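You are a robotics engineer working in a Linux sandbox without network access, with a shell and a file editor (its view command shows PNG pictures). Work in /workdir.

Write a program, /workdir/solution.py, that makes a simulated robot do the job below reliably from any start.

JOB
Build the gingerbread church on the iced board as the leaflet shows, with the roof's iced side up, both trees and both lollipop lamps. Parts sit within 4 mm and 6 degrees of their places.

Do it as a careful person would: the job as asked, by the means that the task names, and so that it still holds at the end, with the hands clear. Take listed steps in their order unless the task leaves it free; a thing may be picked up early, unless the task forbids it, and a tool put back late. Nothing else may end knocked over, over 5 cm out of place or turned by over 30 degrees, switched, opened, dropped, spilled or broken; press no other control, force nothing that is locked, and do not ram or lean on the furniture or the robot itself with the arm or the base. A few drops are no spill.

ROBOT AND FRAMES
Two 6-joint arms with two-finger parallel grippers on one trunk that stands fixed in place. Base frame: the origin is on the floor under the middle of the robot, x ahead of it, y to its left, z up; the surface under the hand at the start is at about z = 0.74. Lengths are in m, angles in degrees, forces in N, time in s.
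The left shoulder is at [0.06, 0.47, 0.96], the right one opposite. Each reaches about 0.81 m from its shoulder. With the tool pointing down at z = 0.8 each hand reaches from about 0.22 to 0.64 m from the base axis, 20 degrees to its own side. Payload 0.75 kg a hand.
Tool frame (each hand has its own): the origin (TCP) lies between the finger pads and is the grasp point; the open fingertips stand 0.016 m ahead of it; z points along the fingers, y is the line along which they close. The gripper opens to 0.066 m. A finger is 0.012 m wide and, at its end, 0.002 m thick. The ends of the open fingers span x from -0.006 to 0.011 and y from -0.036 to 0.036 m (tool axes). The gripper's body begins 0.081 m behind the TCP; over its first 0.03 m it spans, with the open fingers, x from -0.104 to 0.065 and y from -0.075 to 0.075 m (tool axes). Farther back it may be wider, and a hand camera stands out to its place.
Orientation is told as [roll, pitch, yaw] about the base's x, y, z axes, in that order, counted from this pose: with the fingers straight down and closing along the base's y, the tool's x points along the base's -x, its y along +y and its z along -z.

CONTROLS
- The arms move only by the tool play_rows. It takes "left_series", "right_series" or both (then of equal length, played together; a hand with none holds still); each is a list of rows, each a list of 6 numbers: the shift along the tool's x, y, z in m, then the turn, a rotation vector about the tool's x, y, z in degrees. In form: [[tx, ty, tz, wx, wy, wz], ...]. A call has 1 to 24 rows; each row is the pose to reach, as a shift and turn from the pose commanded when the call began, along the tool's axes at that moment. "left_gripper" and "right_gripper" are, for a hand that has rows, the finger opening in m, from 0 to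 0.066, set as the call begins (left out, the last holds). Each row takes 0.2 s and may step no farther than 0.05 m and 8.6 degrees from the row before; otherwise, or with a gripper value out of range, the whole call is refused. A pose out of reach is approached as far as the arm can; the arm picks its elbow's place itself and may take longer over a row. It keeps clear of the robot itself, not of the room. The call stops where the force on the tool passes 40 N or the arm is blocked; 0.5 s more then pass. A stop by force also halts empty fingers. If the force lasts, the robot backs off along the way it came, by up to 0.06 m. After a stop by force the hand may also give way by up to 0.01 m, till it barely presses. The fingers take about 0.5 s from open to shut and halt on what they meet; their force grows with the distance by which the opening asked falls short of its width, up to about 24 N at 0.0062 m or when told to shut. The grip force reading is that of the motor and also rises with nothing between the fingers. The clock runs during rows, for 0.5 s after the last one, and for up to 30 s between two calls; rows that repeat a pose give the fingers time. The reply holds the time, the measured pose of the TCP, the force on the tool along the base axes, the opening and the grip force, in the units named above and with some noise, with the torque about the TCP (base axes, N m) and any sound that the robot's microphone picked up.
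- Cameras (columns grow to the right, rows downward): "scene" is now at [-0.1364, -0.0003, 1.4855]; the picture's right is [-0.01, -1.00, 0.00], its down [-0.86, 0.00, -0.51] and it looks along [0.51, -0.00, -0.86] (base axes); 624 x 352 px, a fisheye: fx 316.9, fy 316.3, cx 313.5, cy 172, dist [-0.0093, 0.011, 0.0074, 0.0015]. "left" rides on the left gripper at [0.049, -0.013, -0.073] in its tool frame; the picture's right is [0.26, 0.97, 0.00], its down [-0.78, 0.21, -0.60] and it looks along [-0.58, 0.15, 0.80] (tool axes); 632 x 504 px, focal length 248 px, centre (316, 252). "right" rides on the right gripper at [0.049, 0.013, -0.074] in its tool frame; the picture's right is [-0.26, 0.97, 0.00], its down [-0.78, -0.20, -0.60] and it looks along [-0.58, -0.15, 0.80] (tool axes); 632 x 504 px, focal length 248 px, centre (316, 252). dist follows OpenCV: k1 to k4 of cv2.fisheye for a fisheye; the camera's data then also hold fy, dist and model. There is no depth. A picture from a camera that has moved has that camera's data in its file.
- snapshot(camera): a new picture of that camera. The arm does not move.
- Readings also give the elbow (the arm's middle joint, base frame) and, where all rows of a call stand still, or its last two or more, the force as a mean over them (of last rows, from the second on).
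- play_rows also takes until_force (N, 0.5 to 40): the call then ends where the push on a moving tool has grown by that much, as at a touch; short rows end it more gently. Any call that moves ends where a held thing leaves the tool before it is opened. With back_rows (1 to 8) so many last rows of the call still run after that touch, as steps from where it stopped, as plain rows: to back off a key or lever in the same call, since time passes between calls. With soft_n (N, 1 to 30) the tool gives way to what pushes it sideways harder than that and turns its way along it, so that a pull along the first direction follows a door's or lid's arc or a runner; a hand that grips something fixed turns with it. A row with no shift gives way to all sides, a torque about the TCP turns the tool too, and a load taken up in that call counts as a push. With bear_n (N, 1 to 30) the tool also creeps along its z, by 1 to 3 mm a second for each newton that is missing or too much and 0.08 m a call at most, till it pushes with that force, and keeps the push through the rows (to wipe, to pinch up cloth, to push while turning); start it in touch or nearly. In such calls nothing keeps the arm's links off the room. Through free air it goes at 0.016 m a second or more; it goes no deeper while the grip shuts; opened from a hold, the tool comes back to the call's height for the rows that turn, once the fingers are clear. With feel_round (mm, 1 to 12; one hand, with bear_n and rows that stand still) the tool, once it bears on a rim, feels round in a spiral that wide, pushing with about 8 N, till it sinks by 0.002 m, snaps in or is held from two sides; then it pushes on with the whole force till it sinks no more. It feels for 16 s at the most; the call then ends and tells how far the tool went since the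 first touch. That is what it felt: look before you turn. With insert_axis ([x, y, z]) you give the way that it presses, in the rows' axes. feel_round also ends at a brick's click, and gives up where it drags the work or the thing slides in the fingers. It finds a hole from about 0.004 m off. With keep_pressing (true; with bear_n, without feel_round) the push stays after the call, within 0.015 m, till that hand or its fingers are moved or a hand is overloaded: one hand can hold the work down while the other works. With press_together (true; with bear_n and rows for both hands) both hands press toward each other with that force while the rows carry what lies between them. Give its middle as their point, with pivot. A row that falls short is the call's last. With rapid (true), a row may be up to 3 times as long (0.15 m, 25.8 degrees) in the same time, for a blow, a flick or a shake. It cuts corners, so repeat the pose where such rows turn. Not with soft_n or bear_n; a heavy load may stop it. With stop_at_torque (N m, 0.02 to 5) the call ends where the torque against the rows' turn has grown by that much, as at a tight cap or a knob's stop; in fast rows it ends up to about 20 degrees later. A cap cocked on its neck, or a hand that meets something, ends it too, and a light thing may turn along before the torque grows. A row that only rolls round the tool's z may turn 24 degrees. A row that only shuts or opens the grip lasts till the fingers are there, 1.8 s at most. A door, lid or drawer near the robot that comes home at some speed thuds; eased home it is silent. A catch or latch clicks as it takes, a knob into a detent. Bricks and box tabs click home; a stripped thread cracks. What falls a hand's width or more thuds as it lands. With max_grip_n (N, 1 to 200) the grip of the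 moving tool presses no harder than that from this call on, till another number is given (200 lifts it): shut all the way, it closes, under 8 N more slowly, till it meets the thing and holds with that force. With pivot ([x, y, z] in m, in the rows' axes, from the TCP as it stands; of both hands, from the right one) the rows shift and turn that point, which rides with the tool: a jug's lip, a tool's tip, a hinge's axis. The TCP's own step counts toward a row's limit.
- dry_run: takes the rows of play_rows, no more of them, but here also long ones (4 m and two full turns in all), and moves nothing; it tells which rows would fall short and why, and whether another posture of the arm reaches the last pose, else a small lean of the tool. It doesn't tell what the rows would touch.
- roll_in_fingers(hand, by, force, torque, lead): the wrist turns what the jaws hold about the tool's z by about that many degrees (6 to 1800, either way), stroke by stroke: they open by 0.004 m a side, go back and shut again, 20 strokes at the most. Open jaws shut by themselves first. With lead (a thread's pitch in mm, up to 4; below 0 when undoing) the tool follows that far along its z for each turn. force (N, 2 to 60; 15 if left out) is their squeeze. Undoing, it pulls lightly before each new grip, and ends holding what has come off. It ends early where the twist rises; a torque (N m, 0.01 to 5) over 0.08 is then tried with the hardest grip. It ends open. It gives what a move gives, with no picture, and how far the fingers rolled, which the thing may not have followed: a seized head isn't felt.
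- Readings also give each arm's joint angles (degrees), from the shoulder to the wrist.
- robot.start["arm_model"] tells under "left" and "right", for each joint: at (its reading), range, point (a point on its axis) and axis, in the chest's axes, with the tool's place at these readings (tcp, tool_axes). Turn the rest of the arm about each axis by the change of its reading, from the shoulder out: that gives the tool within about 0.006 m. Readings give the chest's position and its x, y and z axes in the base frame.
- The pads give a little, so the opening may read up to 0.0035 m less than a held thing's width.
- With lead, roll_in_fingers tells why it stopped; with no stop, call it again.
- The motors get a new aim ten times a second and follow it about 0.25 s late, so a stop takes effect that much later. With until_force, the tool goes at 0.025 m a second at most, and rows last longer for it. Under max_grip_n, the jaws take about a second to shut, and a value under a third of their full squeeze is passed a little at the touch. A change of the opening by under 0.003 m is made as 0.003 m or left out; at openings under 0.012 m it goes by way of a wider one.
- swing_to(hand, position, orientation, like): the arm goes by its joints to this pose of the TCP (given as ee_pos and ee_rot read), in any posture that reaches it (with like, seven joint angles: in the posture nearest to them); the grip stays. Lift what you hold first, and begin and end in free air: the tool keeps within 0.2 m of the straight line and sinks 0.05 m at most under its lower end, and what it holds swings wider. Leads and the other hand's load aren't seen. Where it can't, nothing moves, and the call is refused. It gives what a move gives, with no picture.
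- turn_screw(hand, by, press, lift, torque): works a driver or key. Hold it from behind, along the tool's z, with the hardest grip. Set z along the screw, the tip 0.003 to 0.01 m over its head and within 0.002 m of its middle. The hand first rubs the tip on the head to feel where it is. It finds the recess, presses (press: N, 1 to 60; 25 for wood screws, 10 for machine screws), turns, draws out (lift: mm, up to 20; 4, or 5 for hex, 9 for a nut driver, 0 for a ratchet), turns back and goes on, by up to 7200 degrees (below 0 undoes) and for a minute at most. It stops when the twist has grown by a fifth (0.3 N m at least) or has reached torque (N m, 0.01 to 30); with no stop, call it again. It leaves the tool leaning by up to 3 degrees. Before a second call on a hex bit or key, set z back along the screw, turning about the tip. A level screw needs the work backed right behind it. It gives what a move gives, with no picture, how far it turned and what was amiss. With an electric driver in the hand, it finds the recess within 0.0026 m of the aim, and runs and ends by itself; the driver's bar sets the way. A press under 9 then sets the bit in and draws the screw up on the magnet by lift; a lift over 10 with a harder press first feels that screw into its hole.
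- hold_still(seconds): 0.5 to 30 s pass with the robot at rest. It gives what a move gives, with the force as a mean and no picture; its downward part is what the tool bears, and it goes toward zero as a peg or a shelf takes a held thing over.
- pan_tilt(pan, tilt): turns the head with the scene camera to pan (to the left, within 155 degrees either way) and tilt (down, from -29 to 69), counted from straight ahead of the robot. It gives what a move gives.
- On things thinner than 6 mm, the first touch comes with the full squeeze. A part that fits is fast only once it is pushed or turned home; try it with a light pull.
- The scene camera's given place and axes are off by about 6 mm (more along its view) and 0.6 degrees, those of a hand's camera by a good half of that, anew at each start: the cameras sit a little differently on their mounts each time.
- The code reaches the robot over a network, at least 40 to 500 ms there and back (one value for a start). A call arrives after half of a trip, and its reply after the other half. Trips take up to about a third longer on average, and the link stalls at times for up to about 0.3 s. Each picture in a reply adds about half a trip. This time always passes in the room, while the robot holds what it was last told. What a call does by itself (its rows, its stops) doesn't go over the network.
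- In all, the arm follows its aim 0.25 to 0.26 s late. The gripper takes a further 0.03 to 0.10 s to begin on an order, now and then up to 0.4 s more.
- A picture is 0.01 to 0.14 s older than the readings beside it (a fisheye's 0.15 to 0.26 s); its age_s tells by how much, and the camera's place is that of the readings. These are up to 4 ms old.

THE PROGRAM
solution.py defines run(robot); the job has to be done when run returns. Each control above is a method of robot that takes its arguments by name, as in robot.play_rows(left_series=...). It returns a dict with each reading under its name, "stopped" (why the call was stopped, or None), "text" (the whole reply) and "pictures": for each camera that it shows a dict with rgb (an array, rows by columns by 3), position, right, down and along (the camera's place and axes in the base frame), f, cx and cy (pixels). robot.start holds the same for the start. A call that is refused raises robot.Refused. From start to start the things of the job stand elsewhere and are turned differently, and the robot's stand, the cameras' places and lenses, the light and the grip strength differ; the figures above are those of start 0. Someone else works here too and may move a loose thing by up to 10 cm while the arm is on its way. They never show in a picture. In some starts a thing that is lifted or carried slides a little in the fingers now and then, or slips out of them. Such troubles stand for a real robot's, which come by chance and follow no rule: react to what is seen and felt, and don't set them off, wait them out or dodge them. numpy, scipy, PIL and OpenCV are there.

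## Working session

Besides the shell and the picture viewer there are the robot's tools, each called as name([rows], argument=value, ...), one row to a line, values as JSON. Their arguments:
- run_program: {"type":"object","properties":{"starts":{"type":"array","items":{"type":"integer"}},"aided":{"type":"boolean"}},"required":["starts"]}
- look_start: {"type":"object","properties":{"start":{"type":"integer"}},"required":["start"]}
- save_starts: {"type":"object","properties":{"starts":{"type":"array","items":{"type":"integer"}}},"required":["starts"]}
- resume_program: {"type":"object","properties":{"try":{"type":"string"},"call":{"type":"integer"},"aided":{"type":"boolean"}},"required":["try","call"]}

Start 0 reads:
clock: 0.0
left_ee_pos: [0.3715, 0.1914, 1.0072]
left_ee_rot: [0.8, 0.9, -0.2]
left_ft_force: [-0.2, -0.3, 0.4]
left_torque: [0.0, 0.0, -0.03]
left_opening: 0.0661
left_gripper_force: 0.2
left_joint angles: [41.8, 12.7, 0.0, 83.6, 0.0, 85.0, 41.6]
left_elbow: [0.1519, 0.3869, 1.24]
right_ee_pos: [0.3429, -0.0823, 1.0373]
right_ee_rot: [-1.0, 0.8, 0.0]
right_ft_force: [0.8, -0.4, -0.5]
right_torque: [0.01, -0.02, -0.01]
right_opening: 0.0661
right_gripper_force: 0.0
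right_joint angles: [53.9, 26.4, 0.0, 57.0, 0.1, 98.0, 53.8]
right_elbow: [0.17, -0.3191, 1.2021]
chest position: [-0.0, 0.0001, 0.96]
chest axes: [[1.0, -0.0002, 0.0], [0.0002, 1.0, 0.0], [0.0, 0.0, 1.0]]
head pan, tilt: [-0.3, 59.2]
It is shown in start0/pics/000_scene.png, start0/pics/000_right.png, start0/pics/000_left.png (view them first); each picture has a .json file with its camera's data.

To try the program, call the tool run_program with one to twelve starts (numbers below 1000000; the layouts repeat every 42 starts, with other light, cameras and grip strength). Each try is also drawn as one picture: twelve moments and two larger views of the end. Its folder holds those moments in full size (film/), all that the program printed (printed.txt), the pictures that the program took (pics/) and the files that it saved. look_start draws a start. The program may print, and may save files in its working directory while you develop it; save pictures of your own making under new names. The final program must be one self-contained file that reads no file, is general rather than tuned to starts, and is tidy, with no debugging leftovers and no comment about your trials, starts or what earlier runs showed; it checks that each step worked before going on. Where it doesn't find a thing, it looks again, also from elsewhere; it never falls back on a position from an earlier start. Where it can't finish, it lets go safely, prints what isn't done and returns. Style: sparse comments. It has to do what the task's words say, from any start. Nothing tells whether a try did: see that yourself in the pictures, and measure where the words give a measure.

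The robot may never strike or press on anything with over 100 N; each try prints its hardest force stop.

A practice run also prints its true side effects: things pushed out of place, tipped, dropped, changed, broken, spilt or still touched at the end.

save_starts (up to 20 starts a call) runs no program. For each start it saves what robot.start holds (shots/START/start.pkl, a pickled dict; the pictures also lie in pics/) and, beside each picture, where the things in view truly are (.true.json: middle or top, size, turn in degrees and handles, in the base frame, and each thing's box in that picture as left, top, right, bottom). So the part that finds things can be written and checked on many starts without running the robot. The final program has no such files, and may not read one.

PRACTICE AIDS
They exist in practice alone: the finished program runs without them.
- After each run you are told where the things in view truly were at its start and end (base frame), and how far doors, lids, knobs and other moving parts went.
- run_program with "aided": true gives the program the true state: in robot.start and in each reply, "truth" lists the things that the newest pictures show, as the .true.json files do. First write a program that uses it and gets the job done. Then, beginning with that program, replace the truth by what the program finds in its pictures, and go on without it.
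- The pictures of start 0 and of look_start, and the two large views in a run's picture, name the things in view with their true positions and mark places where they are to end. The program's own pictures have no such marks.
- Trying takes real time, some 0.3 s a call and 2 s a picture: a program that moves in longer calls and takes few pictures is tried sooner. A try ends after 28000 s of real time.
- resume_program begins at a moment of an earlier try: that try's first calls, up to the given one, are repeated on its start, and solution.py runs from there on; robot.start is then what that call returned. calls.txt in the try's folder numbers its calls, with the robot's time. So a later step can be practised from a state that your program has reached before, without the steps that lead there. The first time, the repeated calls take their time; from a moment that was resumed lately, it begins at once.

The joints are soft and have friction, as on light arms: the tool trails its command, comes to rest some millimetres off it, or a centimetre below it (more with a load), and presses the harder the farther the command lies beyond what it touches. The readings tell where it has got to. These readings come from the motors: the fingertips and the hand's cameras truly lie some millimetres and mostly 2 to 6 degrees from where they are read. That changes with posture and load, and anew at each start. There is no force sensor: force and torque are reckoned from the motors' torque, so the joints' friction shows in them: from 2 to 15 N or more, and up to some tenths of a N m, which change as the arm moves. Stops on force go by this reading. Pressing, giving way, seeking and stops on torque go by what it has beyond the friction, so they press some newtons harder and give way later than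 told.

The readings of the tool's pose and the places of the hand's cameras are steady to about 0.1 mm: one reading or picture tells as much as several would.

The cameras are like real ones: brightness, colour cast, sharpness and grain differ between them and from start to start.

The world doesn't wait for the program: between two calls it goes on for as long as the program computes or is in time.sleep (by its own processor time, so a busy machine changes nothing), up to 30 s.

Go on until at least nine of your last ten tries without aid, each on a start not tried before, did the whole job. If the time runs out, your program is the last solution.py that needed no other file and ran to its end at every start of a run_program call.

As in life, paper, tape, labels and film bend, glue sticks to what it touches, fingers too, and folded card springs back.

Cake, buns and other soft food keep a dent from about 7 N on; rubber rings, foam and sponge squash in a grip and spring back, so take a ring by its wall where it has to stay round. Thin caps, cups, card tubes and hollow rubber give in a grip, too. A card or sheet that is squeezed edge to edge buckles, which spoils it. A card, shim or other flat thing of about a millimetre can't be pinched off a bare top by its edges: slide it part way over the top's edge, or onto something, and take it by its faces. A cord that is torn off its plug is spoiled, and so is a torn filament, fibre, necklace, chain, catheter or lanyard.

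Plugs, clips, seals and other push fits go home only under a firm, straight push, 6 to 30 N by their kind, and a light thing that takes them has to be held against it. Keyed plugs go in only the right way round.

```bash
cd /workdir; ls -laR . | head -50; cat start0/pics/*.json; nproc; free -g; python3 -V; pip list 2>/dev/null
```

```text
.:
total 16
drwxr-xr-x  4 agent agent 4096 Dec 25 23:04 .
drwxr-xr-x 22 root  root  4096 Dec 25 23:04 ..
drwxr-xr-x  2 agent agent 4096 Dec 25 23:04 pics
drwxr-xr-x  3 agent agent 4096 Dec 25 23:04 start0

./pics:
total 8
drwxr-xr-x 2 agent agent 4096 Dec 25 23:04 .
drwxr-xr-x 4 agent agent 4096 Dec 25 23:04 ..

./start0:
total 12
drwxr-xr-x 3 agent agent 4096 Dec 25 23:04 .
drwxr-xr-x 4 agent agent 4096 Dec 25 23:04 ..
drwxr-xr-x 2 agent agent 4096 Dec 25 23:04 pics

./start0/pics:
total 1248
drwxr-xr-x 2 agent agent   4096 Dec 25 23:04 .
drwxr-xr-x 3 agent agent   4096 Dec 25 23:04 ..
-rw-r--r-- 1 agent agent    198 Jan  1  1970 000_left.json
-rw-r--r-- 1 agent agent 488509 Jan  1  1970 000_left.png
-rw-r--r-- 1 agent agent    200 Jan  1  1970 000_right.json
-rw-r--r-- 1 agent agent 461311 Jan  1  1970 000_right.png
-rw-r--r-- 1 agent agent    272 Jan  1  1970 000_scene.json
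-rw-r--r-- 1 agent agent 301050 Jan  1  1970 000_scene.png
{"position": [0.3232, 0.1777, 1.0811], "right": [-0.2535, 0.9672, 0.0182], "down": [0.7852, 0.1947, 0.5878], "along": [0.5649, 0.1633, -0.8088], "f": 248.3, "cx": 316.0, "cy": 252.0, "age_s": 0.026}{"position": [0.2955, -0.0684, 1.1119], "right": [0.2541, 0.967, -0.0206], "down": [0.7844, -0.1936, 0.5893], "along": [0.5658, -0.1659, -0.8077], "f": 248.3, "cx": 316.0, "cy": 252.0, "age_s": 0.047}{"position": [-0.1364, -0.0003, 1.4855], "right": [-0.0053, -1.0, 0.0], "down": [-0.8586, 0.0046, -0.5126], "along": [0.5126, -0.0027, -0.8586], "f": 316.9, "cx": 313.5, "cy": 172.0, "fy": 316.3, "dist": [-0.0093, 0.011, 0.0074, 0.0015], "model": "fisheye", "age_s": 0.19}2
               total        used        free      shared  buff/cache   available
Mem:               3           0           3           0           0           3
Swap:              0           0           0
Python 3.13.15
```

View /workdir/start0/pics/000_scene.png

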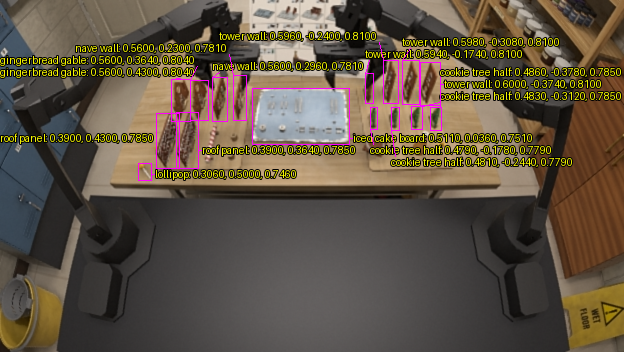

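View /workdir/start0/pics/000_left.png

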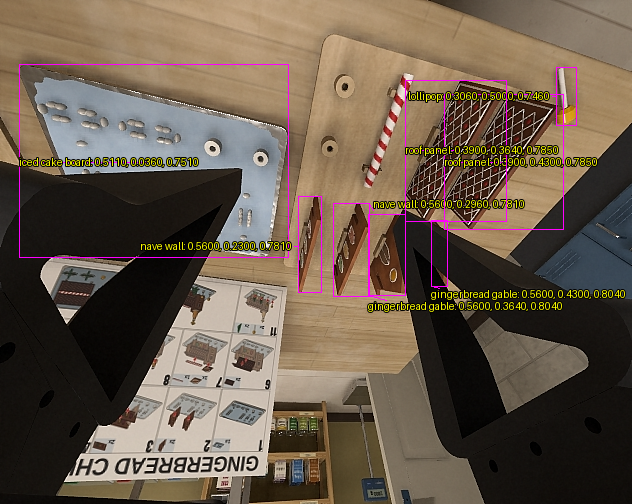

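View /workdir/start0/pics/000_right.png

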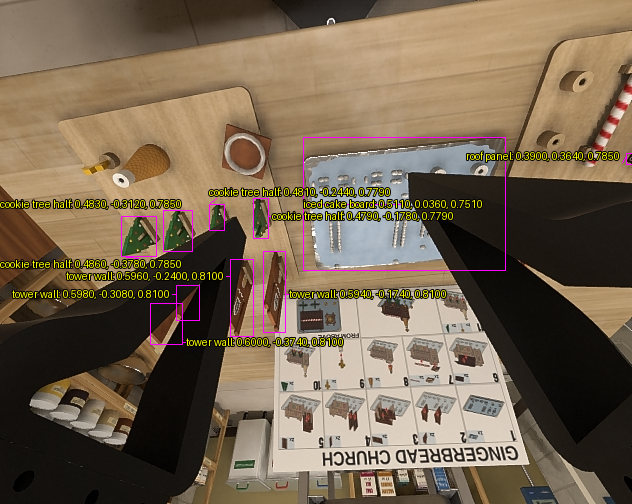

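save_starts(starts=[0,1,2,3,4,5,6,7,8,9,10,11,12,13,14,15,16,17,18,19])

```text
shots/0: start.pkl, pics/000_scene.true.json, pics/000_right.true.json, pics/000_left.true.json
shots/1: start.pkl, pics/000_scene.true.json, pics/000_right.true.json, pics/000_left.true.json
shots/2: start.pkl, pics/000_scene.true.json, pics/000_right.true.json, pics/000_left.true.json
shots/3: start.pkl, pics/000_scene.true.json, pics/000_right.true.json, pics/000_left.true.json
shots/4: start.pkl, pics/000_scene.true.json, pics/000_right.true.json, pics/000_left.true.json
shots/5: start.pkl, pics/000_scene.true.json, pics/000_right.true.json, pics/000_left.true.json
shots/6: start.pkl, pics/000_scene.true.json, pics/000_right.true.json, pics/000_left.true.json
shots/7: start.pkl, pics/000_scene.true.json, pics/000_right.true.json, pics/000_left.true.json
shots/8: start.pkl, pics/000_scene.true.json, pics/000_right.true.json, pics/000_left.true.json
shots/9: start.pkl, pics/000_scene.true.json, pics/000_right.true.json, pics/000_left.true.json
shots/10: start.pkl, pics/000_scene.true.json, pics/000_right.true.json, pics/000_left.true.json
shots/11: start.pkl, pics/000_scene.true.json, pics/000_right.true.json, pics/000_left.true.json
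shots/12: start.pkl, pics/000_scene.true.json, pics/000_right.true.json, pics/000_left.true.json
shots/13: start.pkl, pics/000_scene.true.json, pics/000_right.true.json, pics/000_left.true.json
shots/14: start.pkl, pics/000_scene.true.json, pics/000_right.true.json, pics/000_left.true.json
shots/15: start.pkl, pics/000_scene.true.json, pics/000_right.true.json, pics/000_left.true.json
shots/16: start.pkl, pics/000_scene.true.json, pics/000_right.true.json, pics/000_left.true.json
shots/17: start.pkl, pics/000_scene.true.json, pics/000_right.true.json, pics/000_left.true.json
shots/18: start.pkl, pics/000_scene.true.json, pics/000_right.true.json, pics/000_left.true.json
shots/19: start.pkl, pics/000_scene.true.json, pics/000_right.true.json, pics/000_left.true.json
```

look_start(start=1)

```text
clock: 0.0
left_ee_pos: [0.3588, 0.3035, 1.0379]
left_ee_rot: [0.4, 1.0, -0.1]
left_ft_force: [-0.7, 0.9, 0.7]
left_torque: [0.04, -0.05, -0.01]
left_opening: 0.066
left_gripper_force: 0.0
left_joint angles: [29.0, -2.4, 0.0, 97.1, 0.2, 86.4, 28.8]
left_elbow: [0.1009, 0.447, 1.262]
right_ee_pos: [0.2859, -0.0314, 1.0536]
right_ee_rot: [-1.1, 0.6, 0.4]
right_ft_force: [0.2, 2.4, 0.5]
right_torque: [-0.01, 0.01, -0.01]
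right_opening: 0.066
right_gripper_force: 0.0
right_joint angles: [62.7, 31.0, 0.0, 46.1, 0.1, 104.2, 62.3]
right_elbow: [0.1539, -0.2871, 1.187]
chest position: [-0.0001, 0.0001, 0.9601]
chest axes: [[1.0, -0.0002, 0.0], [0.0002, 1.0, 0.0], [0.0, 0.0, 1.0]]
head pan, tilt: [13.3, 43.1]
pictures: runs/002_start1/pics/000_scene.png, runs/002_start1/pics/000_right.png, runs/002_start1/pics/000_left.png
```

```bash
cd /workdir; cat shots/0/pics/000_scene.true.json; echo; cat shots/0/pics/000_left.true.json; echo; cat shots/0/pics/000_right.true.json; echo; ls -R shots/0 runs; python3 -c "
import pickle
d=pickle.load(open('shots/0/start.pkl','rb'))
for k,v in d.items():
    if k=='pictures':
        for c,p in v.items(): print(c,{a:(b.shape if hasattr(b,'shape') and b.ndim>1 else b) for a,b in p.items()})
    else: print(k,repr(v))
"; python3 -c "
import numpy,scipy,cv2,PIL;print(numpy.__version__,scipy.__version__,cv2.__version__,PIL.__version__)"; python3 -c "import matplotlib"; python3 -c "import torch"; python3 -c "import mujoco"; python3 -c "import numba"; which gcc g++ cc
```

```text
{"time_s": 0.0, "things": [{"name": "iced cake board", "centre": [0.511, 0.036, 0.751], "size": [0.28, 0.215, 0.023], "yaw": -91.0, "tilt": 0, "foot_top_z": [0.74, 0.763], "box": [252, 88, 349, 144]}, {"name": "gingerbread gable", "centre": [0.56, 0.43, 0.804], "size": [0.126, 0.006, 0.112], "yaw": 0.0, "tilt": 0, "foot_top_z": [0.748, 0.86], "box": [171, 79, 190, 121]}, {"name": "nave wall", "centre": [0.56, 0.296, 0.781], "size": [0.14, 0.006, 0.066], "yaw": 0.0, "tilt": 0, "foot_top_z": [0.748, 0.814], "box": [212, 77, 227, 121]}, {"name": "roof panel", "centre": [0.39, 0.43, 0.785], "size": [0.146, 0.006, 0.074], "yaw": 0.0, "tilt": 0, "foot_top_z": [0.748, 0.822], "box": [156, 113,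 179, 168]}, {"name": "tower wall", "centre": [0.594, -0.174, 0.81], "size": [0.068, 0.006, 0.125], "yaw": 2.0, "tilt": 0, "foot_top_z": [0.748, 0.873], "box": [365, 73, 373, 103]}, {"name": "tower wall", "centre": [0.598, -0.308, 0.81], "size": [0.068, 0.006, 0.125], "yaw": 2.0, "tilt": 0, "foot_top_z": [0.748, 0.873], "box": [402, 60, 419, 104]}, {"name": "cookie tree half", "centre": [0.479, -0.178, 0.779], "size": [0.052, 0.006, 0.062], "yaw": 2.0, "tilt": 0, "foot_top_z": [0.748, 0.81], "box": [370, 107, 377, 129]}, {"name": "cookie tree half", "centre": [0.483, -0.312, 0.785], "size": [0.052, 0.006, 0.074], "yaw": 2.0, "tilt": 0, "foot_top_z": [0.748, 0.822], "box": [411, 106, 422, 129]}, {"name": "lollipop", "centre": [0.306, 0.5, 0.746], "size": [0.018, 0.018, 0.069], "yaw": 135.0, "tilt": 83, "foot_top_z": [0.731, 0.762], "box": [138, 163, 151, 180]}, {"name": "gingerbread gable", "centre": [0.56, 0.364, 0.804], "size": [0.126, 0.006, 0.112], "yaw": 0.0, "tilt": 0, "foot_top_z": [0.748, 0.86], "box": [190, 80, 208, 120]}, {"name": "nave wall", "centre": [0.56, 0.23, 0.781], "size": [0.14, 0.006, 0.066], "yaw": 0.0, "tilt": 0, "foot_top_z": [0.748, 0.814], "box": [233, 75, 246, 120]}, {"name": "roof panel", "centre": [0.39, 0.364, 0.785], "size": [0.146, 0.006, 0.074], "yaw": 0.0, "tilt": 0, "foot_top_z": [0.748, 0.822], "box": [176, 112, 198, 168]}, {"name": "tower wall", "centre": [0.596, -0.24, 0.81], "size": [0.068, 0.006, 0.125], "yaw": 2.0, "tilt": 0, "foot_top_z": [0.748, 0.873], "box": [383, 60, 398, 103]}, {"name": "tower wall", "centre": [0.6, -0.374, 0.81], "size": [0.068, 0.006, 0.125], "yaw": 2.0, "tilt": 0, "foot_top_z": [0.748, 0.873], "box": [420, 62, 440, 105]}, {"name": "cookie tree half", "centre": [0.481, -0.244, 0.779], "size": [0.052, 0.006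, 0.062], "yaw": 2.0, "tilt": 0, "foot_top_z": [0.748, 0.81], "box": [391, 107, 399, 130]}, {"name": "cookie tree half", "centre": [0.486, -0.378, 0.785], "size": [0.052, 0.006, 0.074], "yaw": 2.0, "tilt": 0, "foot_top_z": [0.748, 0.822], "box": [430, 107, 441, 130]}]}
{"time_s": 0.0, "things": [{"name": "iced cake board", "centre": [0.511, 0.036, 0.751], "size": [0.28, 0.215, 0.023], "yaw": -91.0, "tilt": 0, "foot_top_z": [0.74, 0.763], "box": [19, 64, 288, 257]}, {"name": "gingerbread gable", "centre": [0.56, 0.43, 0.804], "size": [0.126, 0.006, 0.112], "yaw": 0.0, "tilt": 0, "foot_top_z": [0.748, 0.86], "box": [431, 220, 447, 286]}, {"name": "nave wall", "centre": [0.56, 0.296, 0.781], "size": [0.14, 0.006, 0.066], "yaw": 0.0, "tilt": 0, "foot_top_z": [0.748, 0.814], "box": [333, 203, 369, 296]}, {"name": "roof panel", "centre": [0.39, 0.43, 0.785], "size": [0.146, 0.006, 0.074], "yaw": 0.0, "tilt": 0, "foot_top_z": [0.748, 0.822], "box": [444, 94, 563, 229]}, {"name": "tower wall", "centre": [0.594, -0.174, 0.81], "size": [0.068, 0.006, 0.125], "yaw": 2.0, "tilt": 0, "foot_top_z": [0.748, 0.873]}, {"name": "tower wall", "centre": [0.598, -0.308, 0.81], "size": [0.068, 0.006, 0.125], "yaw": 2.0, "tilt": 0, "foot_top_z": [0.748, 0.873]}, {"name": "cookie tree half", "centre": [0.479, -0.178, 0.779], "size": [0.052, 0.006, 0.062], "yaw": 2.0, "tilt": 0, "foot_top_z": [0.748, 0.81]}, {"name": "cookie tree half", "centre": [0.483, -0.312, 0.785], "size": [0.052, 0.006, 0.074], "yaw": 2.0, "tilt": 0, "foot_top_z": [0.748, 0.822]}, {"name": "lollipop", "centre": [0.306, 0.5, 0.746], "size": [0.018, 0.018, 0.069], "yaw": 135.0, "tilt": 83, "foot_top_z": [0.731, 0.762], "box": [556, 67, 576, 125]}, {"name": "gingerbread gable", "centre": [0.56, 0.364, 0.804], "size": [0.126,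 0.006, 0.112], "yaw": 0.0, "tilt": 0, "foot_top_z": [0.748, 0.86], "box": [368, 214, 405, 295]}, {"name": "nave wall", "centre": [0.56, 0.23, 0.781], "size": [0.14, 0.006, 0.066], "yaw": 0.0, "tilt": 0, "foot_top_z": [0.748, 0.814], "box": [298, 196, 321, 292]}, {"name": "roof panel", "centre": [0.39, 0.364, 0.785], "size": [0.146, 0.006, 0.074], "yaw": 0.0, "tilt": 0, "foot_top_z": [0.748, 0.822], "box": [405, 80, 506, 221]}, {"name": "tower wall", "centre": [0.596, -0.24, 0.81], "size": [0.068, 0.006, 0.125], "yaw": 2.0, "tilt": 0, "foot_top_z": [0.748, 0.873]}, {"name": "tower wall", "centre": [0.6, -0.374, 0.81], "size": [0.068, 0.006, 0.125], "yaw": 2.0, "tilt": 0, "foot_top_z": [0.748, 0.873]}, {"name": "cookie tree half", "centre": [0.481, -0.244, 0.779], "size": [0.052, 0.006, 0.062], "yaw": 2.0, "tilt": 0, "foot_top_z": [0.748, 0.81]}, {"name": "cookie tree half", "centre": [0.486, -0.378, 0.785], "size": [0.052, 0.006, 0.074], "yaw": 2.0, "tilt": 0, "foot_top_z": [0.748, 0.822]}]}
{"time_s": 0.0, "things": [{"name": "iced cake board", "centre": [0.511, 0.036, 0.751], "size": [0.28, 0.215, 0.023], "yaw": -91.0, "tilt": 0, "foot_top_z": [0.74, 0.763], "box": [303, 137, 505, 270]}, {"name": "gingerbread gable", "centre": [0.56, 0.43, 0.804], "size": [0.126, 0.006, 0.112], "yaw": 0.0, "tilt": 0, "foot_top_z": [0.748, 0.86]}, {"name": "nave wall", "centre": [0.56, 0.296, 0.781], "size": [0.14, 0.006, 0.066], "yaw": 0.0, "tilt": 0, "foot_top_z": [0.748, 0.814]}, {"name": "roof panel", "centre": [0.39, 0.43, 0.785], "size": [0.146, 0.006, 0.074], "yaw": 0.0, "tilt": 0, "foot_top_z": [0.748, 0.822]}, {"name": "tower wall", "centre": [0.594, -0.174, 0.81], "size": [0.068, 0.006, 0.125], "yaw": 2.0, "tilt": 0, "foot_top_z": [0.748, 0.873], "box": [263, 251, 285, 332]},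 {"name": "tower wall", "centre": [0.598, -0.308, 0.81], "size": [0.068, 0.006, 0.125], "yaw": 2.0, "tilt": 0, "foot_top_z": [0.748, 0.873], "box": [176, 285, 199, 320]}, {"name": "cookie tree half", "centre": [0.479, -0.178, 0.779], "size": [0.052, 0.006, 0.062], "yaw": 2.0, "tilt": 0, "foot_top_z": [0.748, 0.81], "box": [253, 198, 268, 238]}, {"name": "cookie tree half", "centre": [0.483, -0.312, 0.785], "size": [0.052, 0.006, 0.074], "yaw": 2.0, "tilt": 0, "foot_top_z": [0.748, 0.822], "box": [163, 210, 192, 251]}, {"name": "lollipop", "centre": [0.306, 0.5, 0.746], "size": [0.018, 0.018, 0.069], "yaw": 135.0, "tilt": 83, "foot_top_z": [0.731, 0.762]}, {"name": "gingerbread gable", "centre": [0.56, 0.364, 0.804], "size": [0.126, 0.006, 0.112], "yaw": 0.0, "tilt": 0, "foot_top_z": [0.748, 0.86]}, {"name": "nave wall", "centre": [0.56, 0.23, 0.781], "size": [0.14, 0.006, 0.066], "yaw": 0.0, "tilt": 0, "foot_top_z": [0.748, 0.814]}, {"name": "roof panel", "centre": [0.39, 0.364, 0.785], "size": [0.146, 0.006, 0.074], "yaw": 0.0, "tilt": 0, "foot_top_z": [0.748, 0.822], "box": [626, 153, 632, 164]}, {"name": "tower wall", "centre": [0.596, -0.24, 0.81], "size": [0.068, 0.006, 0.125], "yaw": 2.0, "tilt": 0, "foot_top_z": [0.748, 0.873], "box": [230, 259, 253, 336]}, {"name": "tower wall", "centre": [0.6, -0.374, 0.81], "size": [0.068, 0.006, 0.125], "yaw": 2.0, "tilt": 0, "foot_top_z": [0.748, 0.873], "box": [150, 303, 182, 344]}, {"name": "cookie tree half", "centre": [0.481, -0.244, 0.779], "size": [0.052, 0.006, 0.062], "yaw": 2.0, "tilt": 0, "foot_top_z": [0.748, 0.81], "box": [209, 204, 224, 230]}, {"name": "cookie tree half", "centre": [0.486, -0.378, 0.785], "size": [0.052, 0.006, 0.074], "yaw": 2.0, "tilt": 0, "foot_top_z": [0.748, 0.822], "box": [121, 216, 156, 256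]}]}
runs:
002_start1

runs/002_start1:
pics

runs/002_start1/pics:
000_left.json
000_left.png
000_right.json
000_right.png
000_scene.json
000_scene.png

shots/0:
pics
start.pkl

shots/0/pics:
000_left.json
000_left.png
000_left.true.json
000_right.json
000_right.png
000_right.true.json
000_scene.json
000_scene.png
000_scene.true.json
stopped None
text 'clock: 0.0\nleft_ee_pos: [0.3715, 0.1914, 1.0072]\nleft_ee_rot: [0.8, 0.9, -0.2]\nleft_ft_force: [-0.2, -0.3, 0.4]\nleft_torque: [0.0, 0.0, -0.03]\nleft_opening: 0.0661\nleft_gripper_force: 0.2\nleft_joint angles: [41.8, 12.7, 0.0, 83.6, 0.0, 85.0, 41.6]\nleft_elbow: [0.1519, 0.3869, 1.24]\nright_ee_pos: [0.3429, -0.0823, 1.0373]\nright_ee_rot: [-1.0, 0.8, 0.0]\nright_ft_force: [0.8, -0.4, -0.5]\nright_torque: [0.01, -0.02, -0.01]\nright_opening: 0.0661\nright_gripper_force: 0.0\nright_joint angles: [53.9, 26.4, 0.0, 57.0, 0.1, 98.0, 53.8]\nright_elbow: [0.17, -0.3191, 1.2021]\nchest position: [-0.0, 0.0001, 0.96]\nchest axes: [[1.0, -0.0002, 0.0], [0.0002, 1.0, 0.0], [0.0, 0.0, 1.0]]\nhead pan, tilt: [-0.3, 59.2]'
clock 0.0
left_ee_pos [0.3715, 0.1914, 1.0072]
left_ee_rot [0.8, 0.9, -0.2]
left_ft_force [-0.2, -0.3, 0.4]
left_torque [0.0, 0.0, -0.03]
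left_opening 0.0661
left_gripper_force 0.2
left_joint angles [41.8, 12.7, 0.0, 83.6, 0.0, 85.0, 41.6]
left_elbow [0.1519, 0.3869, 1.24]
right_ee_pos [0.3429, -0.0823, 1.0373]
right_ee_rot [-1.0, 0.8, 0.0]
right_ft_force [0.8, -0.4, -0.5]
right_torque [0.01, -0.02, -0.01]
right_opening 0.0661
right_gripper_force 0.0
right_joint angles [53.9, 26.4, 0.0, 57.0, 0.1, 98.0, 53.8]
right_elbow [0.17, -0.3191, 1.2021]
chest position [-0.0, 0.0001, 0.96]
chest axes [[1.0, -0.0002, 0.0], [0.0002, 1.0, 0.0], [0.0, 0.0, 1.0]]
head pan, tilt [-0.3, 59.2]
scene {'position': array([-1.3640e-01, -3.0000e-04,  1.4855e+00]), 'right': array([-0.0053, -1.    ,  0.    ]), 'down': array([-0.8586,  0.0046, -0.5126]), 'along': array([ 0.5126, -0.0027, -0.8586]), 'f': 316.9, 'cx': 313.5, 'cy': 172.0, 'fy': 316.3, 'dist': array([-0.0093,  0.011 ,  0.0074,  0.0015]), 'model': 'fisheye', 'age_s': 0.19, 'rgb': (352, 624, 3)}
right {'position': array([ 0.2955, -0.0684,  1.1119]), 'right': array([ 0.2541,  0.967 , -0.0206]), 'down': array([ 0.7844, -0.1936,  0.5893]), 'along': array([ 0.5658, -0.1659, -0.8077]), 'f': 248.3, 'cx': 316.0, 'cy': 252.0, 'age_s': 0.047, 'rgb': (504, 632, 3)}
left {'position': array([0.3232, 0.1777, 1.0811]), 'right': array([-0.2535,  0.9672,  0.0182]), 'down': array([0.7852, 0.1947, 0.5878]), 'along': array([ 0.5649,  0.1633, -0.8088]), 'f': 248.3, 'cx': 316.0, 'cy': 252.0, 'age_s': 0.026, 'rgb': (504, 632, 3)}
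arm_model {'left': {'at': [41.82, 12.69, 0.01, 83.6, 0.01, 84.97, 41.6], 'range': [[-175.0, 175.0], [-104.0, 70.0], [0.0, 0.0], [2.0, 178.0], [-175.0, 175.0], [-105.0, 126.0], [-175.0, 175.0]], 'point': [[0.06, 0.47, -0.048], [0.06, 0.47, 0.0], [0.06, 0.47, 0.0], [0.1524, 0.3873, 0.2796], [0.3006, 0.2548, 0.2577], [0.3746, 0.1885, 0.2468], [0.3729, 0.19, 0.1421]], 'axis': [[0.0, 0.0, -1.0], [0.6667, 0.7453, 0.0], [0.0, 0.0, 0.0], [0.6667, 0.7453, 0.0], [-0.7408, 0.6627, 0.1094], [0.6667, 0.7453, -0.0002], [0.0164, -0.0144, 0.9998]], 'slides': [False, False, False, False, False, False, False], 'tcp': [0.3714, 0.1914, 0.0471], 'tool_axes': [[-0.9999, 0.0029, 0.0157], [0.0031, 0.9999, 0.0144], [-0.0156, 0.0144, -0.9998]]}, 'right': {'at': [53.87, 26.37, 0.0, 57.0, 0.09, 97.99, 53.78], 'range': [[-175.0, 175.0], [-104.0, 70.0], [0.0, 0.0], [2.0, 178.0], [-175.0, 175.0], [-105.0, 126.0], [-175.0, 175.0]], 'point': [[0.06, -0.47, -0.0481], [0.06, -0.47, 0.0], [0.06, -0.47, 0.0], [0.17, -0.3193, 0.2423], [0.2872, -0.1588, 0.2654], [0.3457, -0.0786, 0.277], [0.3441, -0.0805, 0.1722]], 'axis': [[0.0, 0.0, 1.0], [-0.8077, 0.5896, 0.0], [0.0, 0.0, 0.0], [-0.8077, 0.5896, 0.0], [0.5857, 0.8023, 0.1154], [-0.8078, 0.5895, 0.0016], [-0.0152, -0.0182, -0.9997]], 'slides': [False, False, False, False, False, False, False], 'tcp': [0.3428, -0.0822, 0.0773], 'tool_axes': [[-0.9999, -0.0008, 0.0144], [-0.001, 0.9998, -0.0182], [-0.0144, -0.0182, -0.9997]]}}
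2.3.5 1.16.1 4.12.0 12.3.0Traceback (most recent call last):
  File "<string>", line 1, in <module>
    import matplotlib
ModuleNotFoundError: No module named 'matplotlib'
Traceback (most recent call last):
  File "<string>", line 1, in <module>
    import torch
ModuleNotFoundError: No module named 'torch'
Traceback (most recent call last):
  File "<string>", line 1, in <module>
    import numba
ModuleNotFoundError: No module named 'numba'
which: no gcc in (/usr/local/sbin:/usr/local/bin:/usr/sbin:/usr/bin:/sbin:/bin)
which: no g++ in (/usr/local/sbin:/usr/local/bin:/usr/sbin:/usr/bin:/sbin:/bin)
which: no cc in (/usr/local/sbin:/usr/local/bin:/usr/sbin:/usr/bin:/sbin:/bin)
```

View /workdir/runs/002_start1/pics/000_scene.png

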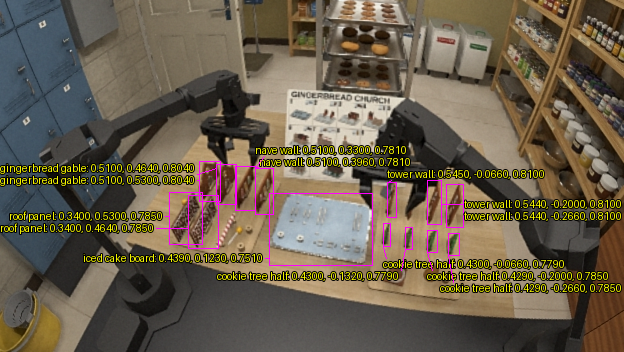

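View /workdir/runs/002_start1/pics/000_right.png

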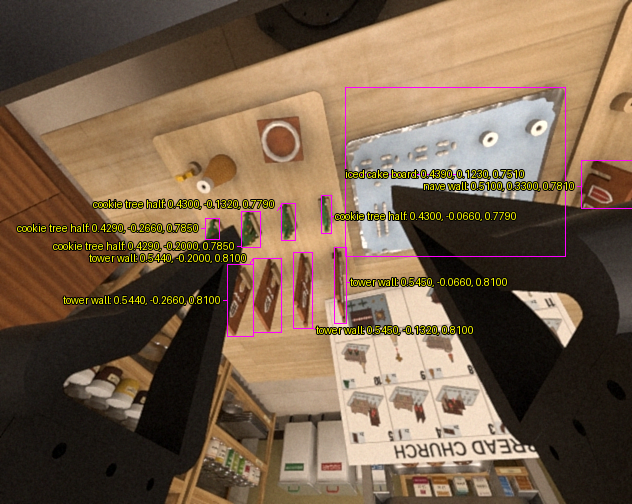

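View /workdir/runs/002_start1/pics/000_left.png

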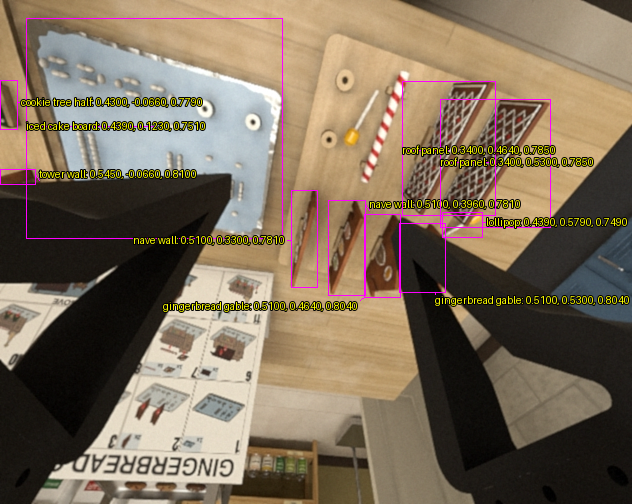

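```bash
cd /workdir; python3 -c "
import json,glob
for s in range(20):
    th={}
    for c in ['scene','left','right']:
        for t in json.load(open(f'shots/{s}/pics/000_{c}.true.json'))['things']:
            th[(t['name'],tuple(t['centre']))]=t
    print('start',s)
    for k in sorted(th):
        t=th[k]
        if s<3 or t['name'] not in ('tower wall','cookie tree half','roof panel','nave wall'): print('  ',t['name'],t['centre'],t['size'],t['yaw'],t['tilt'],t['foot_top_z'],{a:b for a,b in t.items() if a not in ('name','centre','size','yaw','tilt','foot_top_z','box')})
"
```

```text
start 0
   cookie tree half [0.479, -0.178, 0.779] [0.052, 0.006, 0.062] 2.0 0 [0.748, 0.81] {}
   cookie tree half [0.481, -0.244, 0.779] [0.052, 0.006, 0.062] 2.0 0 [0.748, 0.81] {}
   cookie tree half [0.483, -0.312, 0.785] [0.052, 0.006, 0.074] 2.0 0 [0.748, 0.822] {}
   cookie tree half [0.486, -0.378, 0.785] [0.052, 0.006, 0.074] 2.0 0 [0.748, 0.822] {}
   gingerbread gable [0.56, 0.364, 0.804] [0.126, 0.006, 0.112] 0.0 0 [0.748, 0.86] {}
   gingerbread gable [0.56, 0.43, 0.804] [0.126, 0.006, 0.112] 0.0 0 [0.748, 0.86] {}
   iced cake board [0.511, 0.036, 0.751] [0.28, 0.215, 0.023] -91.0 0 [0.74, 0.763] {}
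   lollipop [0.306, 0.5, 0.746] [0.018, 0.018, 0.069] 135.0 83 [0.731, 0.762] {}
   nave wall [0.56, 0.23, 0.781] [0.14, 0.006, 0.066] 0.0 0 [0.748, 0.814] {}
   nave wall [0.56, 0.296, 0.781] [0.14, 0.006, 0.066] 0.0 0 [0.748, 0.814] {}
   roof panel [0.39, 0.364, 0.785] [0.146, 0.006, 0.074] 0.0 0 [0.748, 0.822] {}
   roof panel [0.39, 0.43, 0.785] [0.146, 0.006, 0.074] 0.0 0 [0.748, 0.822] {}
   tower wall [0.594, -0.174, 0.81] [0.068, 0.006, 0.125] 2.0 0 [0.748, 0.873] {}
   tower wall [0.596, -0.24, 0.81] [0.068, 0.006, 0.125] 2.0 0 [0.748, 0.873] {}
   tower wall [0.598, -0.308, 0.81] [0.068, 0.006, 0.125] 2.0 0 [0.748, 0.873] {}
   tower wall [0.6, -0.374, 0.81] [0.068, 0.006, 0.125] 2.0 0 [0.748, 0.873] {}
start 1
   cookie tree half [0.429, -0.266, 0.785] [0.052, 0.006, 0.074] 0.0 0 [0.748, 0.822] {}
   cookie tree half [0.429, -0.2, 0.785] [0.052, 0.006, 0.074] 0.0 0 [0.748, 0.822] {}
   cookie tree half [0.43, -0.132, 0.779] [0.052, 0.006, 0.062] 0.0 0 [0.748, 0.81] {}
   cookie tree half [0.43, -0.066, 0.779] [0.052, 0.006, 0.062] 0.0 0 [0.748, 0.81] {}
   gingerbread gable [0.51, 0.464, 0.804] [0.126, 0.006, 0.112] 0.0 0 [0.748, 0.86] {}
   gingerbread gable [0.51, 0.53, 0.804] [0.126, 0.006, 0.112] 0.0 0 [0.748, 0.86] {}
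   iced cake board [0.439, 0.123, 0.751] [0.28, 0.215, 0.023] -90.0 0 [0.74, 0.763] {}
   lollipop [0.439, 0.579, 0.749] [0.018, 0.018, 0.069] 52.0 92 [0.736, 0.763] {}
   nave wall [0.51, 0.33, 0.781] [0.14, 0.006, 0.066] 0.0 0 [0.748, 0.814] {}
   nave wall [0.51, 0.396, 0.781] [0.14, 0.006, 0.066] 0.0 0 [0.748, 0.814] {}
   roof panel [0.34, 0.464, 0.785] [0.146, 0.006, 0.074] 0.0 0 [0.748, 0.822] {}
   roof panel [0.34, 0.53, 0.785] [0.146, 0.006, 0.074] 0.0 0 [0.748, 0.822] {}
   tower wall [0.544, -0.266, 0.81] [0.068, 0.006, 0.125] 0.0 0 [0.748, 0.873] {}
   tower wall [0.544, -0.2, 0.81] [0.068, 0.006, 0.125] 0.0 0 [0.748, 0.873] {}
   tower wall [0.545, -0.132, 0.81] [0.068, 0.006, 0.125] 0.0 0 [0.748, 0.873] {}
   tower wall [0.545, -0.066, 0.81] [0.068, 0.006, 0.125] 0.0 0 [0.748, 0.873] {}
start 2
   cookie tree half [0.486, -0.18, 0.779] [0.052, 0.006, 0.062] 7.0 0 [0.748, 0.81] {}
   cookie tree half [0.494, -0.245, 0.779] [0.052, 0.006, 0.062] 7.0 0 [0.748, 0.81] {}
   cookie tree half [0.502, -0.313, 0.785] [0.052, 0.006, 0.074] 7.0 0 [0.748, 0.822] {}
   cookie tree half [0.51, -0.378, 0.785] [0.052, 0.006, 0.074] 7.0 0 [0.748, 0.822] {}
   gingerbread gable [0.56, 0.364, 0.804] [0.126, 0.006, 0.112] 0.0 0 [0.748, 0.86] {}
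   gingerbread gable [0.56, 0.43, 0.804] [0.126, 0.006, 0.112] 0.0 0 [0.748, 0.86] {}
   iced cake board [0.505, 0.03, 0.751] [0.28, 0.215, 0.023] -90.0 0 [0.74, 0.763] {}
   lollipop [0.442, 0.216, 0.757] [0.018, 0.018, 0.069] 159.0 90 [0.748, 0.766] {}
   nave wall [0.56, 0.23, 0.781] [0.14, 0.006, 0.066] 0.0 0 [0.748, 0.814] {}
   nave wall [0.56, 0.296, 0.781] [0.14, 0.006, 0.066] 0.0 0 [0.748, 0.814] {}
   roof panel [0.39, 0.364, 0.785] [0.146, 0.006, 0.074] 0.0 0 [0.748, 0.822] {}
   roof panel [0.39, 0.43, 0.785] [0.146, 0.006, 0.074] 0.0 0 [0.748, 0.822] {}
   tower wall [0.6, -0.166, 0.81] [0.068, 0.006, 0.125] 7.0 0 [0.748, 0.873] {}
   tower wall [0.608, -0.232, 0.81] [0.068, 0.006, 0.125] 7.0 0 [0.748, 0.873] {}
   tower wall [0.616, -0.299, 0.81] [0.068, 0.006, 0.125] 7.0 0 [0.748, 0.873] {}
   tower wall [0.624, -0.365, 0.81] [0.068, 0.006, 0.125] 7.0 0 [0.748, 0.873] {}
start 3
   gingerbread gable [0.46, 0.364, 0.804] [0.126, 0.006, 0.112] 0.0 0 [0.748, 0.86] {}
   gingerbread gable [0.46, 0.43, 0.804] [0.126, 0.006, 0.112] 0.0 0 [0.748, 0.86] {}
   iced cake board [0.405, 0.03, 0.751] [0.28, 0.215, 0.023] -90.0 0 [0.74, 0.763] {}
   lollipop [0.267, 0.218, 0.757] [0.018, 0.018, 0.069] -19.0 90 [0.746, 0.768] {}
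start 4
   gingerbread gable [0.56, 0.414, 0.804] [0.126, 0.006, 0.112] 0.0 0 [0.748, 0.86] {}
   gingerbread gable [0.56, 0.48, 0.804] [0.126, 0.006, 0.112] 0.0 0 [0.748, 0.86] {}
   iced cake board [0.512, 0.081, 0.751] [0.28, 0.215, 0.023] -88.0 0 [0.74, 0.763] {}
   lollipop [0.383, 0.315, 0.757] [0.018, 0.018, 0.069] 96.0 90 [0.746, 0.768] {}
start 5
   gingerbread gable [0.46, 0.464, 0.804] [0.126, 0.006, 0.112] 0.0 0 [0.748, 0.86] {}
   gingerbread gable [0.46, 0.53, 0.804] [0.126, 0.006, 0.112] 0.0 0 [0.748, 0.86] {}
   iced cake board [0.36, 0.137, 0.751] [0.28, 0.215, 0.023] 93.0 0 [0.74, 0.763] {}
   lollipop [0.25, 0.33, 0.782] [0.018, 0.018, 0.069] -90.0 0 [0.748, 0.817] {}
start 6
   gingerbread gable [0.56, 0.364, 0.804] [0.126, 0.006, 0.112] 0.0 0 [0.748, 0.86] {}
   gingerbread gable [0.56, 0.43, 0.804] [0.126, 0.006, 0.112] 0.0 0 [0.748, 0.86] {}
   iced cake board [0.502, 0.041, 0.751] [0.28, 0.215, 0.023] -89.0 0 [0.74, 0.763] {}
   lollipop [0.316, 0.172, 0.746] [0.018, 0.018, 0.069] 38.0 83 [0.73, 0.763] {}
start 7
   gingerbread gable [0.46, 0.464, 0.804] [0.126, 0.006, 0.112] 0.0 0 [0.748, 0.86] {}
   gingerbread gable [0.46, 0.53, 0.804] [0.126, 0.006, 0.112] 0.0 0 [0.748, 0.86] {}
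   iced cake board [0.405, 0.13, 0.751] [0.28, 0.215, 0.023] -90.0 0 [0.74, 0.763] {}
   lollipop [0.282, 0.341, 0.757] [0.018, 0.018, 0.069] 164.0 90 [0.748, 0.766] {}
start 8
   gingerbread gable [0.56, 0.364, 0.804] [0.126, 0.006, 0.112] 0.0 0 [0.748, 0.86] {}
   gingerbread gable [0.56, 0.43, 0.804] [0.126, 0.006, 0.112] 0.0 0 [0.748, 0.86] {}
   iced cake board [0.497, 0.036, 0.751] [0.28, 0.215, 0.023] -92.0 0 [0.74, 0.763] {}
   lollipop [0.345, 0.264, 0.757] [0.018, 0.018, 0.069] 82.0 90 [0.746, 0.768] {}
start 9
   gingerbread gable [0.46, 0.364, 0.804] [0.126, 0.006, 0.112] 0.0 0 [0.748, 0.86] {}
   gingerbread gable [0.46, 0.43, 0.804] [0.126, 0.006, 0.112] 0.0 0 [0.748, 0.86] {}
   iced cake board [0.42, 0.021, 0.751] [0.28, 0.215, 0.023] -85.0 0 [0.74, 0.763] {}
   lollipop [0.368, 0.221, 0.757] [0.018, 0.018, 0.069] -93.0 90 [0.748, 0.766] {}
start 10
   gingerbread gable [0.51, 0.464, 0.804] [0.126, 0.006, 0.112] 0.0 0 [0.748, 0.86] {}
   gingerbread gable [0.51, 0.53, 0.804] [0.126, 0.006, 0.112] 0.0 0 [0.748, 0.86] {}
   iced cake board [0.474, 0.139, 0.751] [0.28, 0.215, 0.023] -90.0 0 [0.74, 0.763] {}
   lollipop [0.323, 0.317, 0.757] [0.018, 0.018, 0.069] -32.0 90 [0.746, 0.768] {}
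start 11
   gingerbread gable [0.56, 0.264, 0.804] [0.126, 0.006, 0.112] 0.0 0 [0.748, 0.86] {}
   gingerbread gable [0.56, 0.33, 0.804] [0.126, 0.006, 0.112] 0.0 0 [0.748, 0.86] {}
   iced cake board [0.517, -0.059, 0.751] [0.28, 0.215, 0.023] -90.0 0 [0.74, 0.763] {}
   lollipop [0.382, 0.228, 0.757] [0.018, 0.018, 0.069] -55.0 90 [0.748, 0.766] {}
start 12
   gingerbread gable [0.46, 0.464, 0.804] [0.126, 0.006, 0.112] 0.0 0 [0.748, 0.86] {}
   gingerbread gable [0.46, 0.53, 0.804] [0.126, 0.006, 0.112] 0.0 0 [0.748, 0.86] {}
   iced cake board [0.405, 0.13, 0.751] [0.28, 0.215, 0.023] -90.0 0 [0.74, 0.763] {}
   lollipop [0.297, 0.302, 0.75] [0.018, 0.018, 0.069] -1.0 93 [0.737, 0.764] {}
start 13
   gingerbread gable [0.56, 0.364, 0.804] [0.126, 0.006, 0.112] 0.0 0 [0.748, 0.86] {}
   gingerbread gable [0.56, 0.43, 0.804] [0.126, 0.006, 0.112] 0.0 0 [0.748, 0.86] {}
   iced cake board [0.462, 0.029, 0.751] [0.28, 0.215, 0.023] -91.0 0 [0.74, 0.763] {}
   lollipop [0.338, 0.212, 0.757] [0.018, 0.018, 0.069] -77.0 90 [0.748, 0.766] {}
start 14
   gingerbread gable [0.51, 0.314, 0.804] [0.126, 0.006, 0.112] 0.0 0 [0.748, 0.86] {}
   gingerbread gable [0.51, 0.38, 0.804] [0.126, 0.006, 0.112] 0.0 0 [0.748, 0.86] {}
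   iced cake board [0.459, -0.025, 0.751] [0.28, 0.215, 0.023] -89.0 0 [0.74, 0.763] {}
   lollipop [0.361, 0.123, 0.749] [0.018, 0.018, 0.069] 100.0 90 [0.738, 0.76] {}
start 15
   gingerbread gable [0.51, 0.414, 0.804] [0.126, 0.006, 0.112] 0.0 0 [0.748, 0.86] {}
   gingerbread gable [0.51, 0.48, 0.804] [0.126, 0.006, 0.112] 0.0 0 [0.748, 0.86] {}
   iced cake board [0.435, 0.077, 0.751] [0.28, 0.215, 0.023] -91.0 0 [0.74, 0.763] {}
   lollipop [0.307, 0.314, 0.757] [0.018, 0.018, 0.069] -75.0 90 [0.748, 0.766] {}
start 16
   gingerbread gable [0.46, 0.264, 0.804] [0.126, 0.006, 0.112] 0.0 0 [0.748, 0.86] {}
   gingerbread gable [0.46, 0.33, 0.804] [0.126, 0.006, 0.112] 0.0 0 [0.748, 0.86] {}
   iced cake board [0.422, -0.062, 0.751] [0.28, 0.215, 0.023] -92.0 0 [0.74, 0.763] {}
   lollipop [0.389, 0.391, 0.749] [0.018, 0.018, 0.069] 75.0 90 [0.738, 0.76] {}
start 17
   gingerbread gable [0.46, 0.564, 0.804] [0.126, 0.006, 0.112] 0.0 0 [0.748, 0.86] {}
   gingerbread gable [0.46, 0.63, 0.804] [0.126, 0.006, 0.112] 0.0 0 [0.748, 0.86] {}
   iced cake board [0.423, 0.229, 0.751] [0.28, 0.215, 0.023] -86.0 0 [0.74, 0.763] {}
   lollipop [0.247, 0.407, 0.757] [0.018, 0.018, 0.069] 112.0 90 [0.746, 0.768] {}
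start 18
   gingerbread gable [0.46, 0.464, 0.804] [0.126, 0.006, 0.112] 0.0 0 [0.748, 0.86] {}
   gingerbread gable [0.46, 0.53, 0.804] [0.126, 0.006, 0.112] 0.0 0 [0.748, 0.86] {}
   iced cake board [0.386, 0.13, 0.751] [0.28, 0.215, 0.023] -177.0 0 [0.74, 0.763] {}
   lollipop [0.275, 0.492, 0.757] [0.018, 0.018, 0.069] -114.0 90 [0.746, 0.768] {}
start 19
   gingerbread gable [0.46, 0.464, 0.804] [0.126, 0.006, 0.112] 0.0 0 [0.748, 0.86] {}
   gingerbread gable [0.46, 0.53, 0.804] [0.126, 0.006, 0.112] 0.0 0 [0.748, 0.86] {}
   iced cake board [0.421, 0.118, 0.751] [0.28, 0.215, 0.023] -177.0 0 [0.74, 0.763] {}
   lollipop [0.275, 0.368, 0.757] [0.018, 0.018, 0.069] 87.0 90 [0.746, 0.768] {}
```

save_starts(starts=[20,21,22,23,24,25,26,27,28,29,30,31,32,33,34,35,36,37,38,39])

```text
shots/20: start.pkl, pics/000_scene.true.json, pics/000_right.true.json, pics/000_left.true.json
shots/21: start.pkl, pics/000_scene.true.json, pics/000_right.true.json, pics/000_left.true.json
shots/22: start.pkl, pics/000_scene.true.json, pics/000_right.true.json, pics/000_left.true.json
shots/23: start.pkl, pics/000_scene.true.json, pics/000_right.true.json, pics/000_left.true.json
shots/24: start.pkl, pics/000_scene.true.json, pics/000_right.true.json, pics/000_left.true.json
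shots/25: start.pkl, pics/000_scene.true.json, pics/000_right.true.json, pics/000_left.true.json
shots/26: start.pkl, pics/000_scene.true.json, pics/000_right.true.json, pics/000_left.true.json
shots/27: start.pkl, pics/000_scene.true.json, pics/000_right.true.json, pics/000_left.true.json
shots/28: start.pkl, pics/000_scene.true.json, pics/000_right.true.json, pics/000_left.true.json
shots/29: start.pkl, pics/000_scene.true.json, pics/000_right.true.json, pics/000_left.true.json
shots/30: start.pkl, pics/000_scene.true.json, pics/000_right.true.json, pics/000_left.true.json
shots/31: start.pkl, pics/000_scene.true.json, pics/000_right.true.json, pics/000_left.true.json
shots/32: start.pkl, pics/000_scene.true.json, pics/000_right.true.json, pics/000_left.true.json
shots/33: start.pkl, pics/000_scene.true.json, pics/000_right.true.json, pics/000_left.true.json
shots/34: start.pkl, pics/000_scene.true.json, pics/000_right.true.json, pics/000_left.true.json
shots/35: start.pkl, pics/000_scene.true.json, pics/000_right.true.json, pics/000_left.true.json
shots/36: start.pkl, pics/000_scene.true.json, pics/000_right.true.json, pics/000_left.true.json
shots/37: start.pkl, pics/000_scene.true.json, pics/000_right.true.json, pics/000_left.true.json
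shots/38: start.pkl, pics/000_scene.true.json, pics/000_right.true.json, pics/000_left.true.json
shots/39: start.pkl, pics/000_scene.true.json, pics/000_right.true.json, pics/000_left.true.json
```

save_starts(starts=[40,41,42,43,44,45,46,47,48,49,84,85,86,87])

```text
shots/40: start.pkl, pics/000_scene.true.json, pics/000_right.true.json, pics/000_left.true.json
shots/41: start.pkl, pics/000_scene.true.json, pics/000_right.true.json, pics/000_left.true.json
shots/42: start.pkl, pics/000_scene.true.json, pics/000_right.true.json, pics/000_left.true.json
shots/43: start.pkl, pics/000_scene.true.json, pics/000_right.true.json, pics/000_left.true.json
shots/44: start.pkl, pics/000_scene.true.json, pics/000_right.true.json, pics/000_left.true.json
shots/45: start.pkl, pics/000_scene.true.json, pics/000_right.true.json, pics/000_left.true.json
shots/46: start.pkl, pics/000_scene.true.json, pics/000_right.true.json, pics/000_left.true.json
shots/47: start.pkl, pics/000_scene.true.json, pics/000_right.true.json, pics/000_left.true.json
shots/48: start.pkl, pics/000_scene.true.json, pics/000_right.true.json, pics/000_left.true.json
shots/49: start.pkl, pics/000_scene.true.json, pics/000_right.true.json, pics/000_left.true.json
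shots/84: start.pkl, pics/000_scene.true.json, pics/000_right.true.json, pics/000_left.true.json
shots/85: start.pkl, pics/000_scene.true.json, pics/000_right.true.json, pics/000_left.true.json
shots/86: start.pkl, pics/000_scene.true.json, pics/000_right.true.json, pics/000_left.true.json
shots/87: start.pkl, pics/000_scene.true.json, pics/000_right.true.json, pics/000_left.true.json
```

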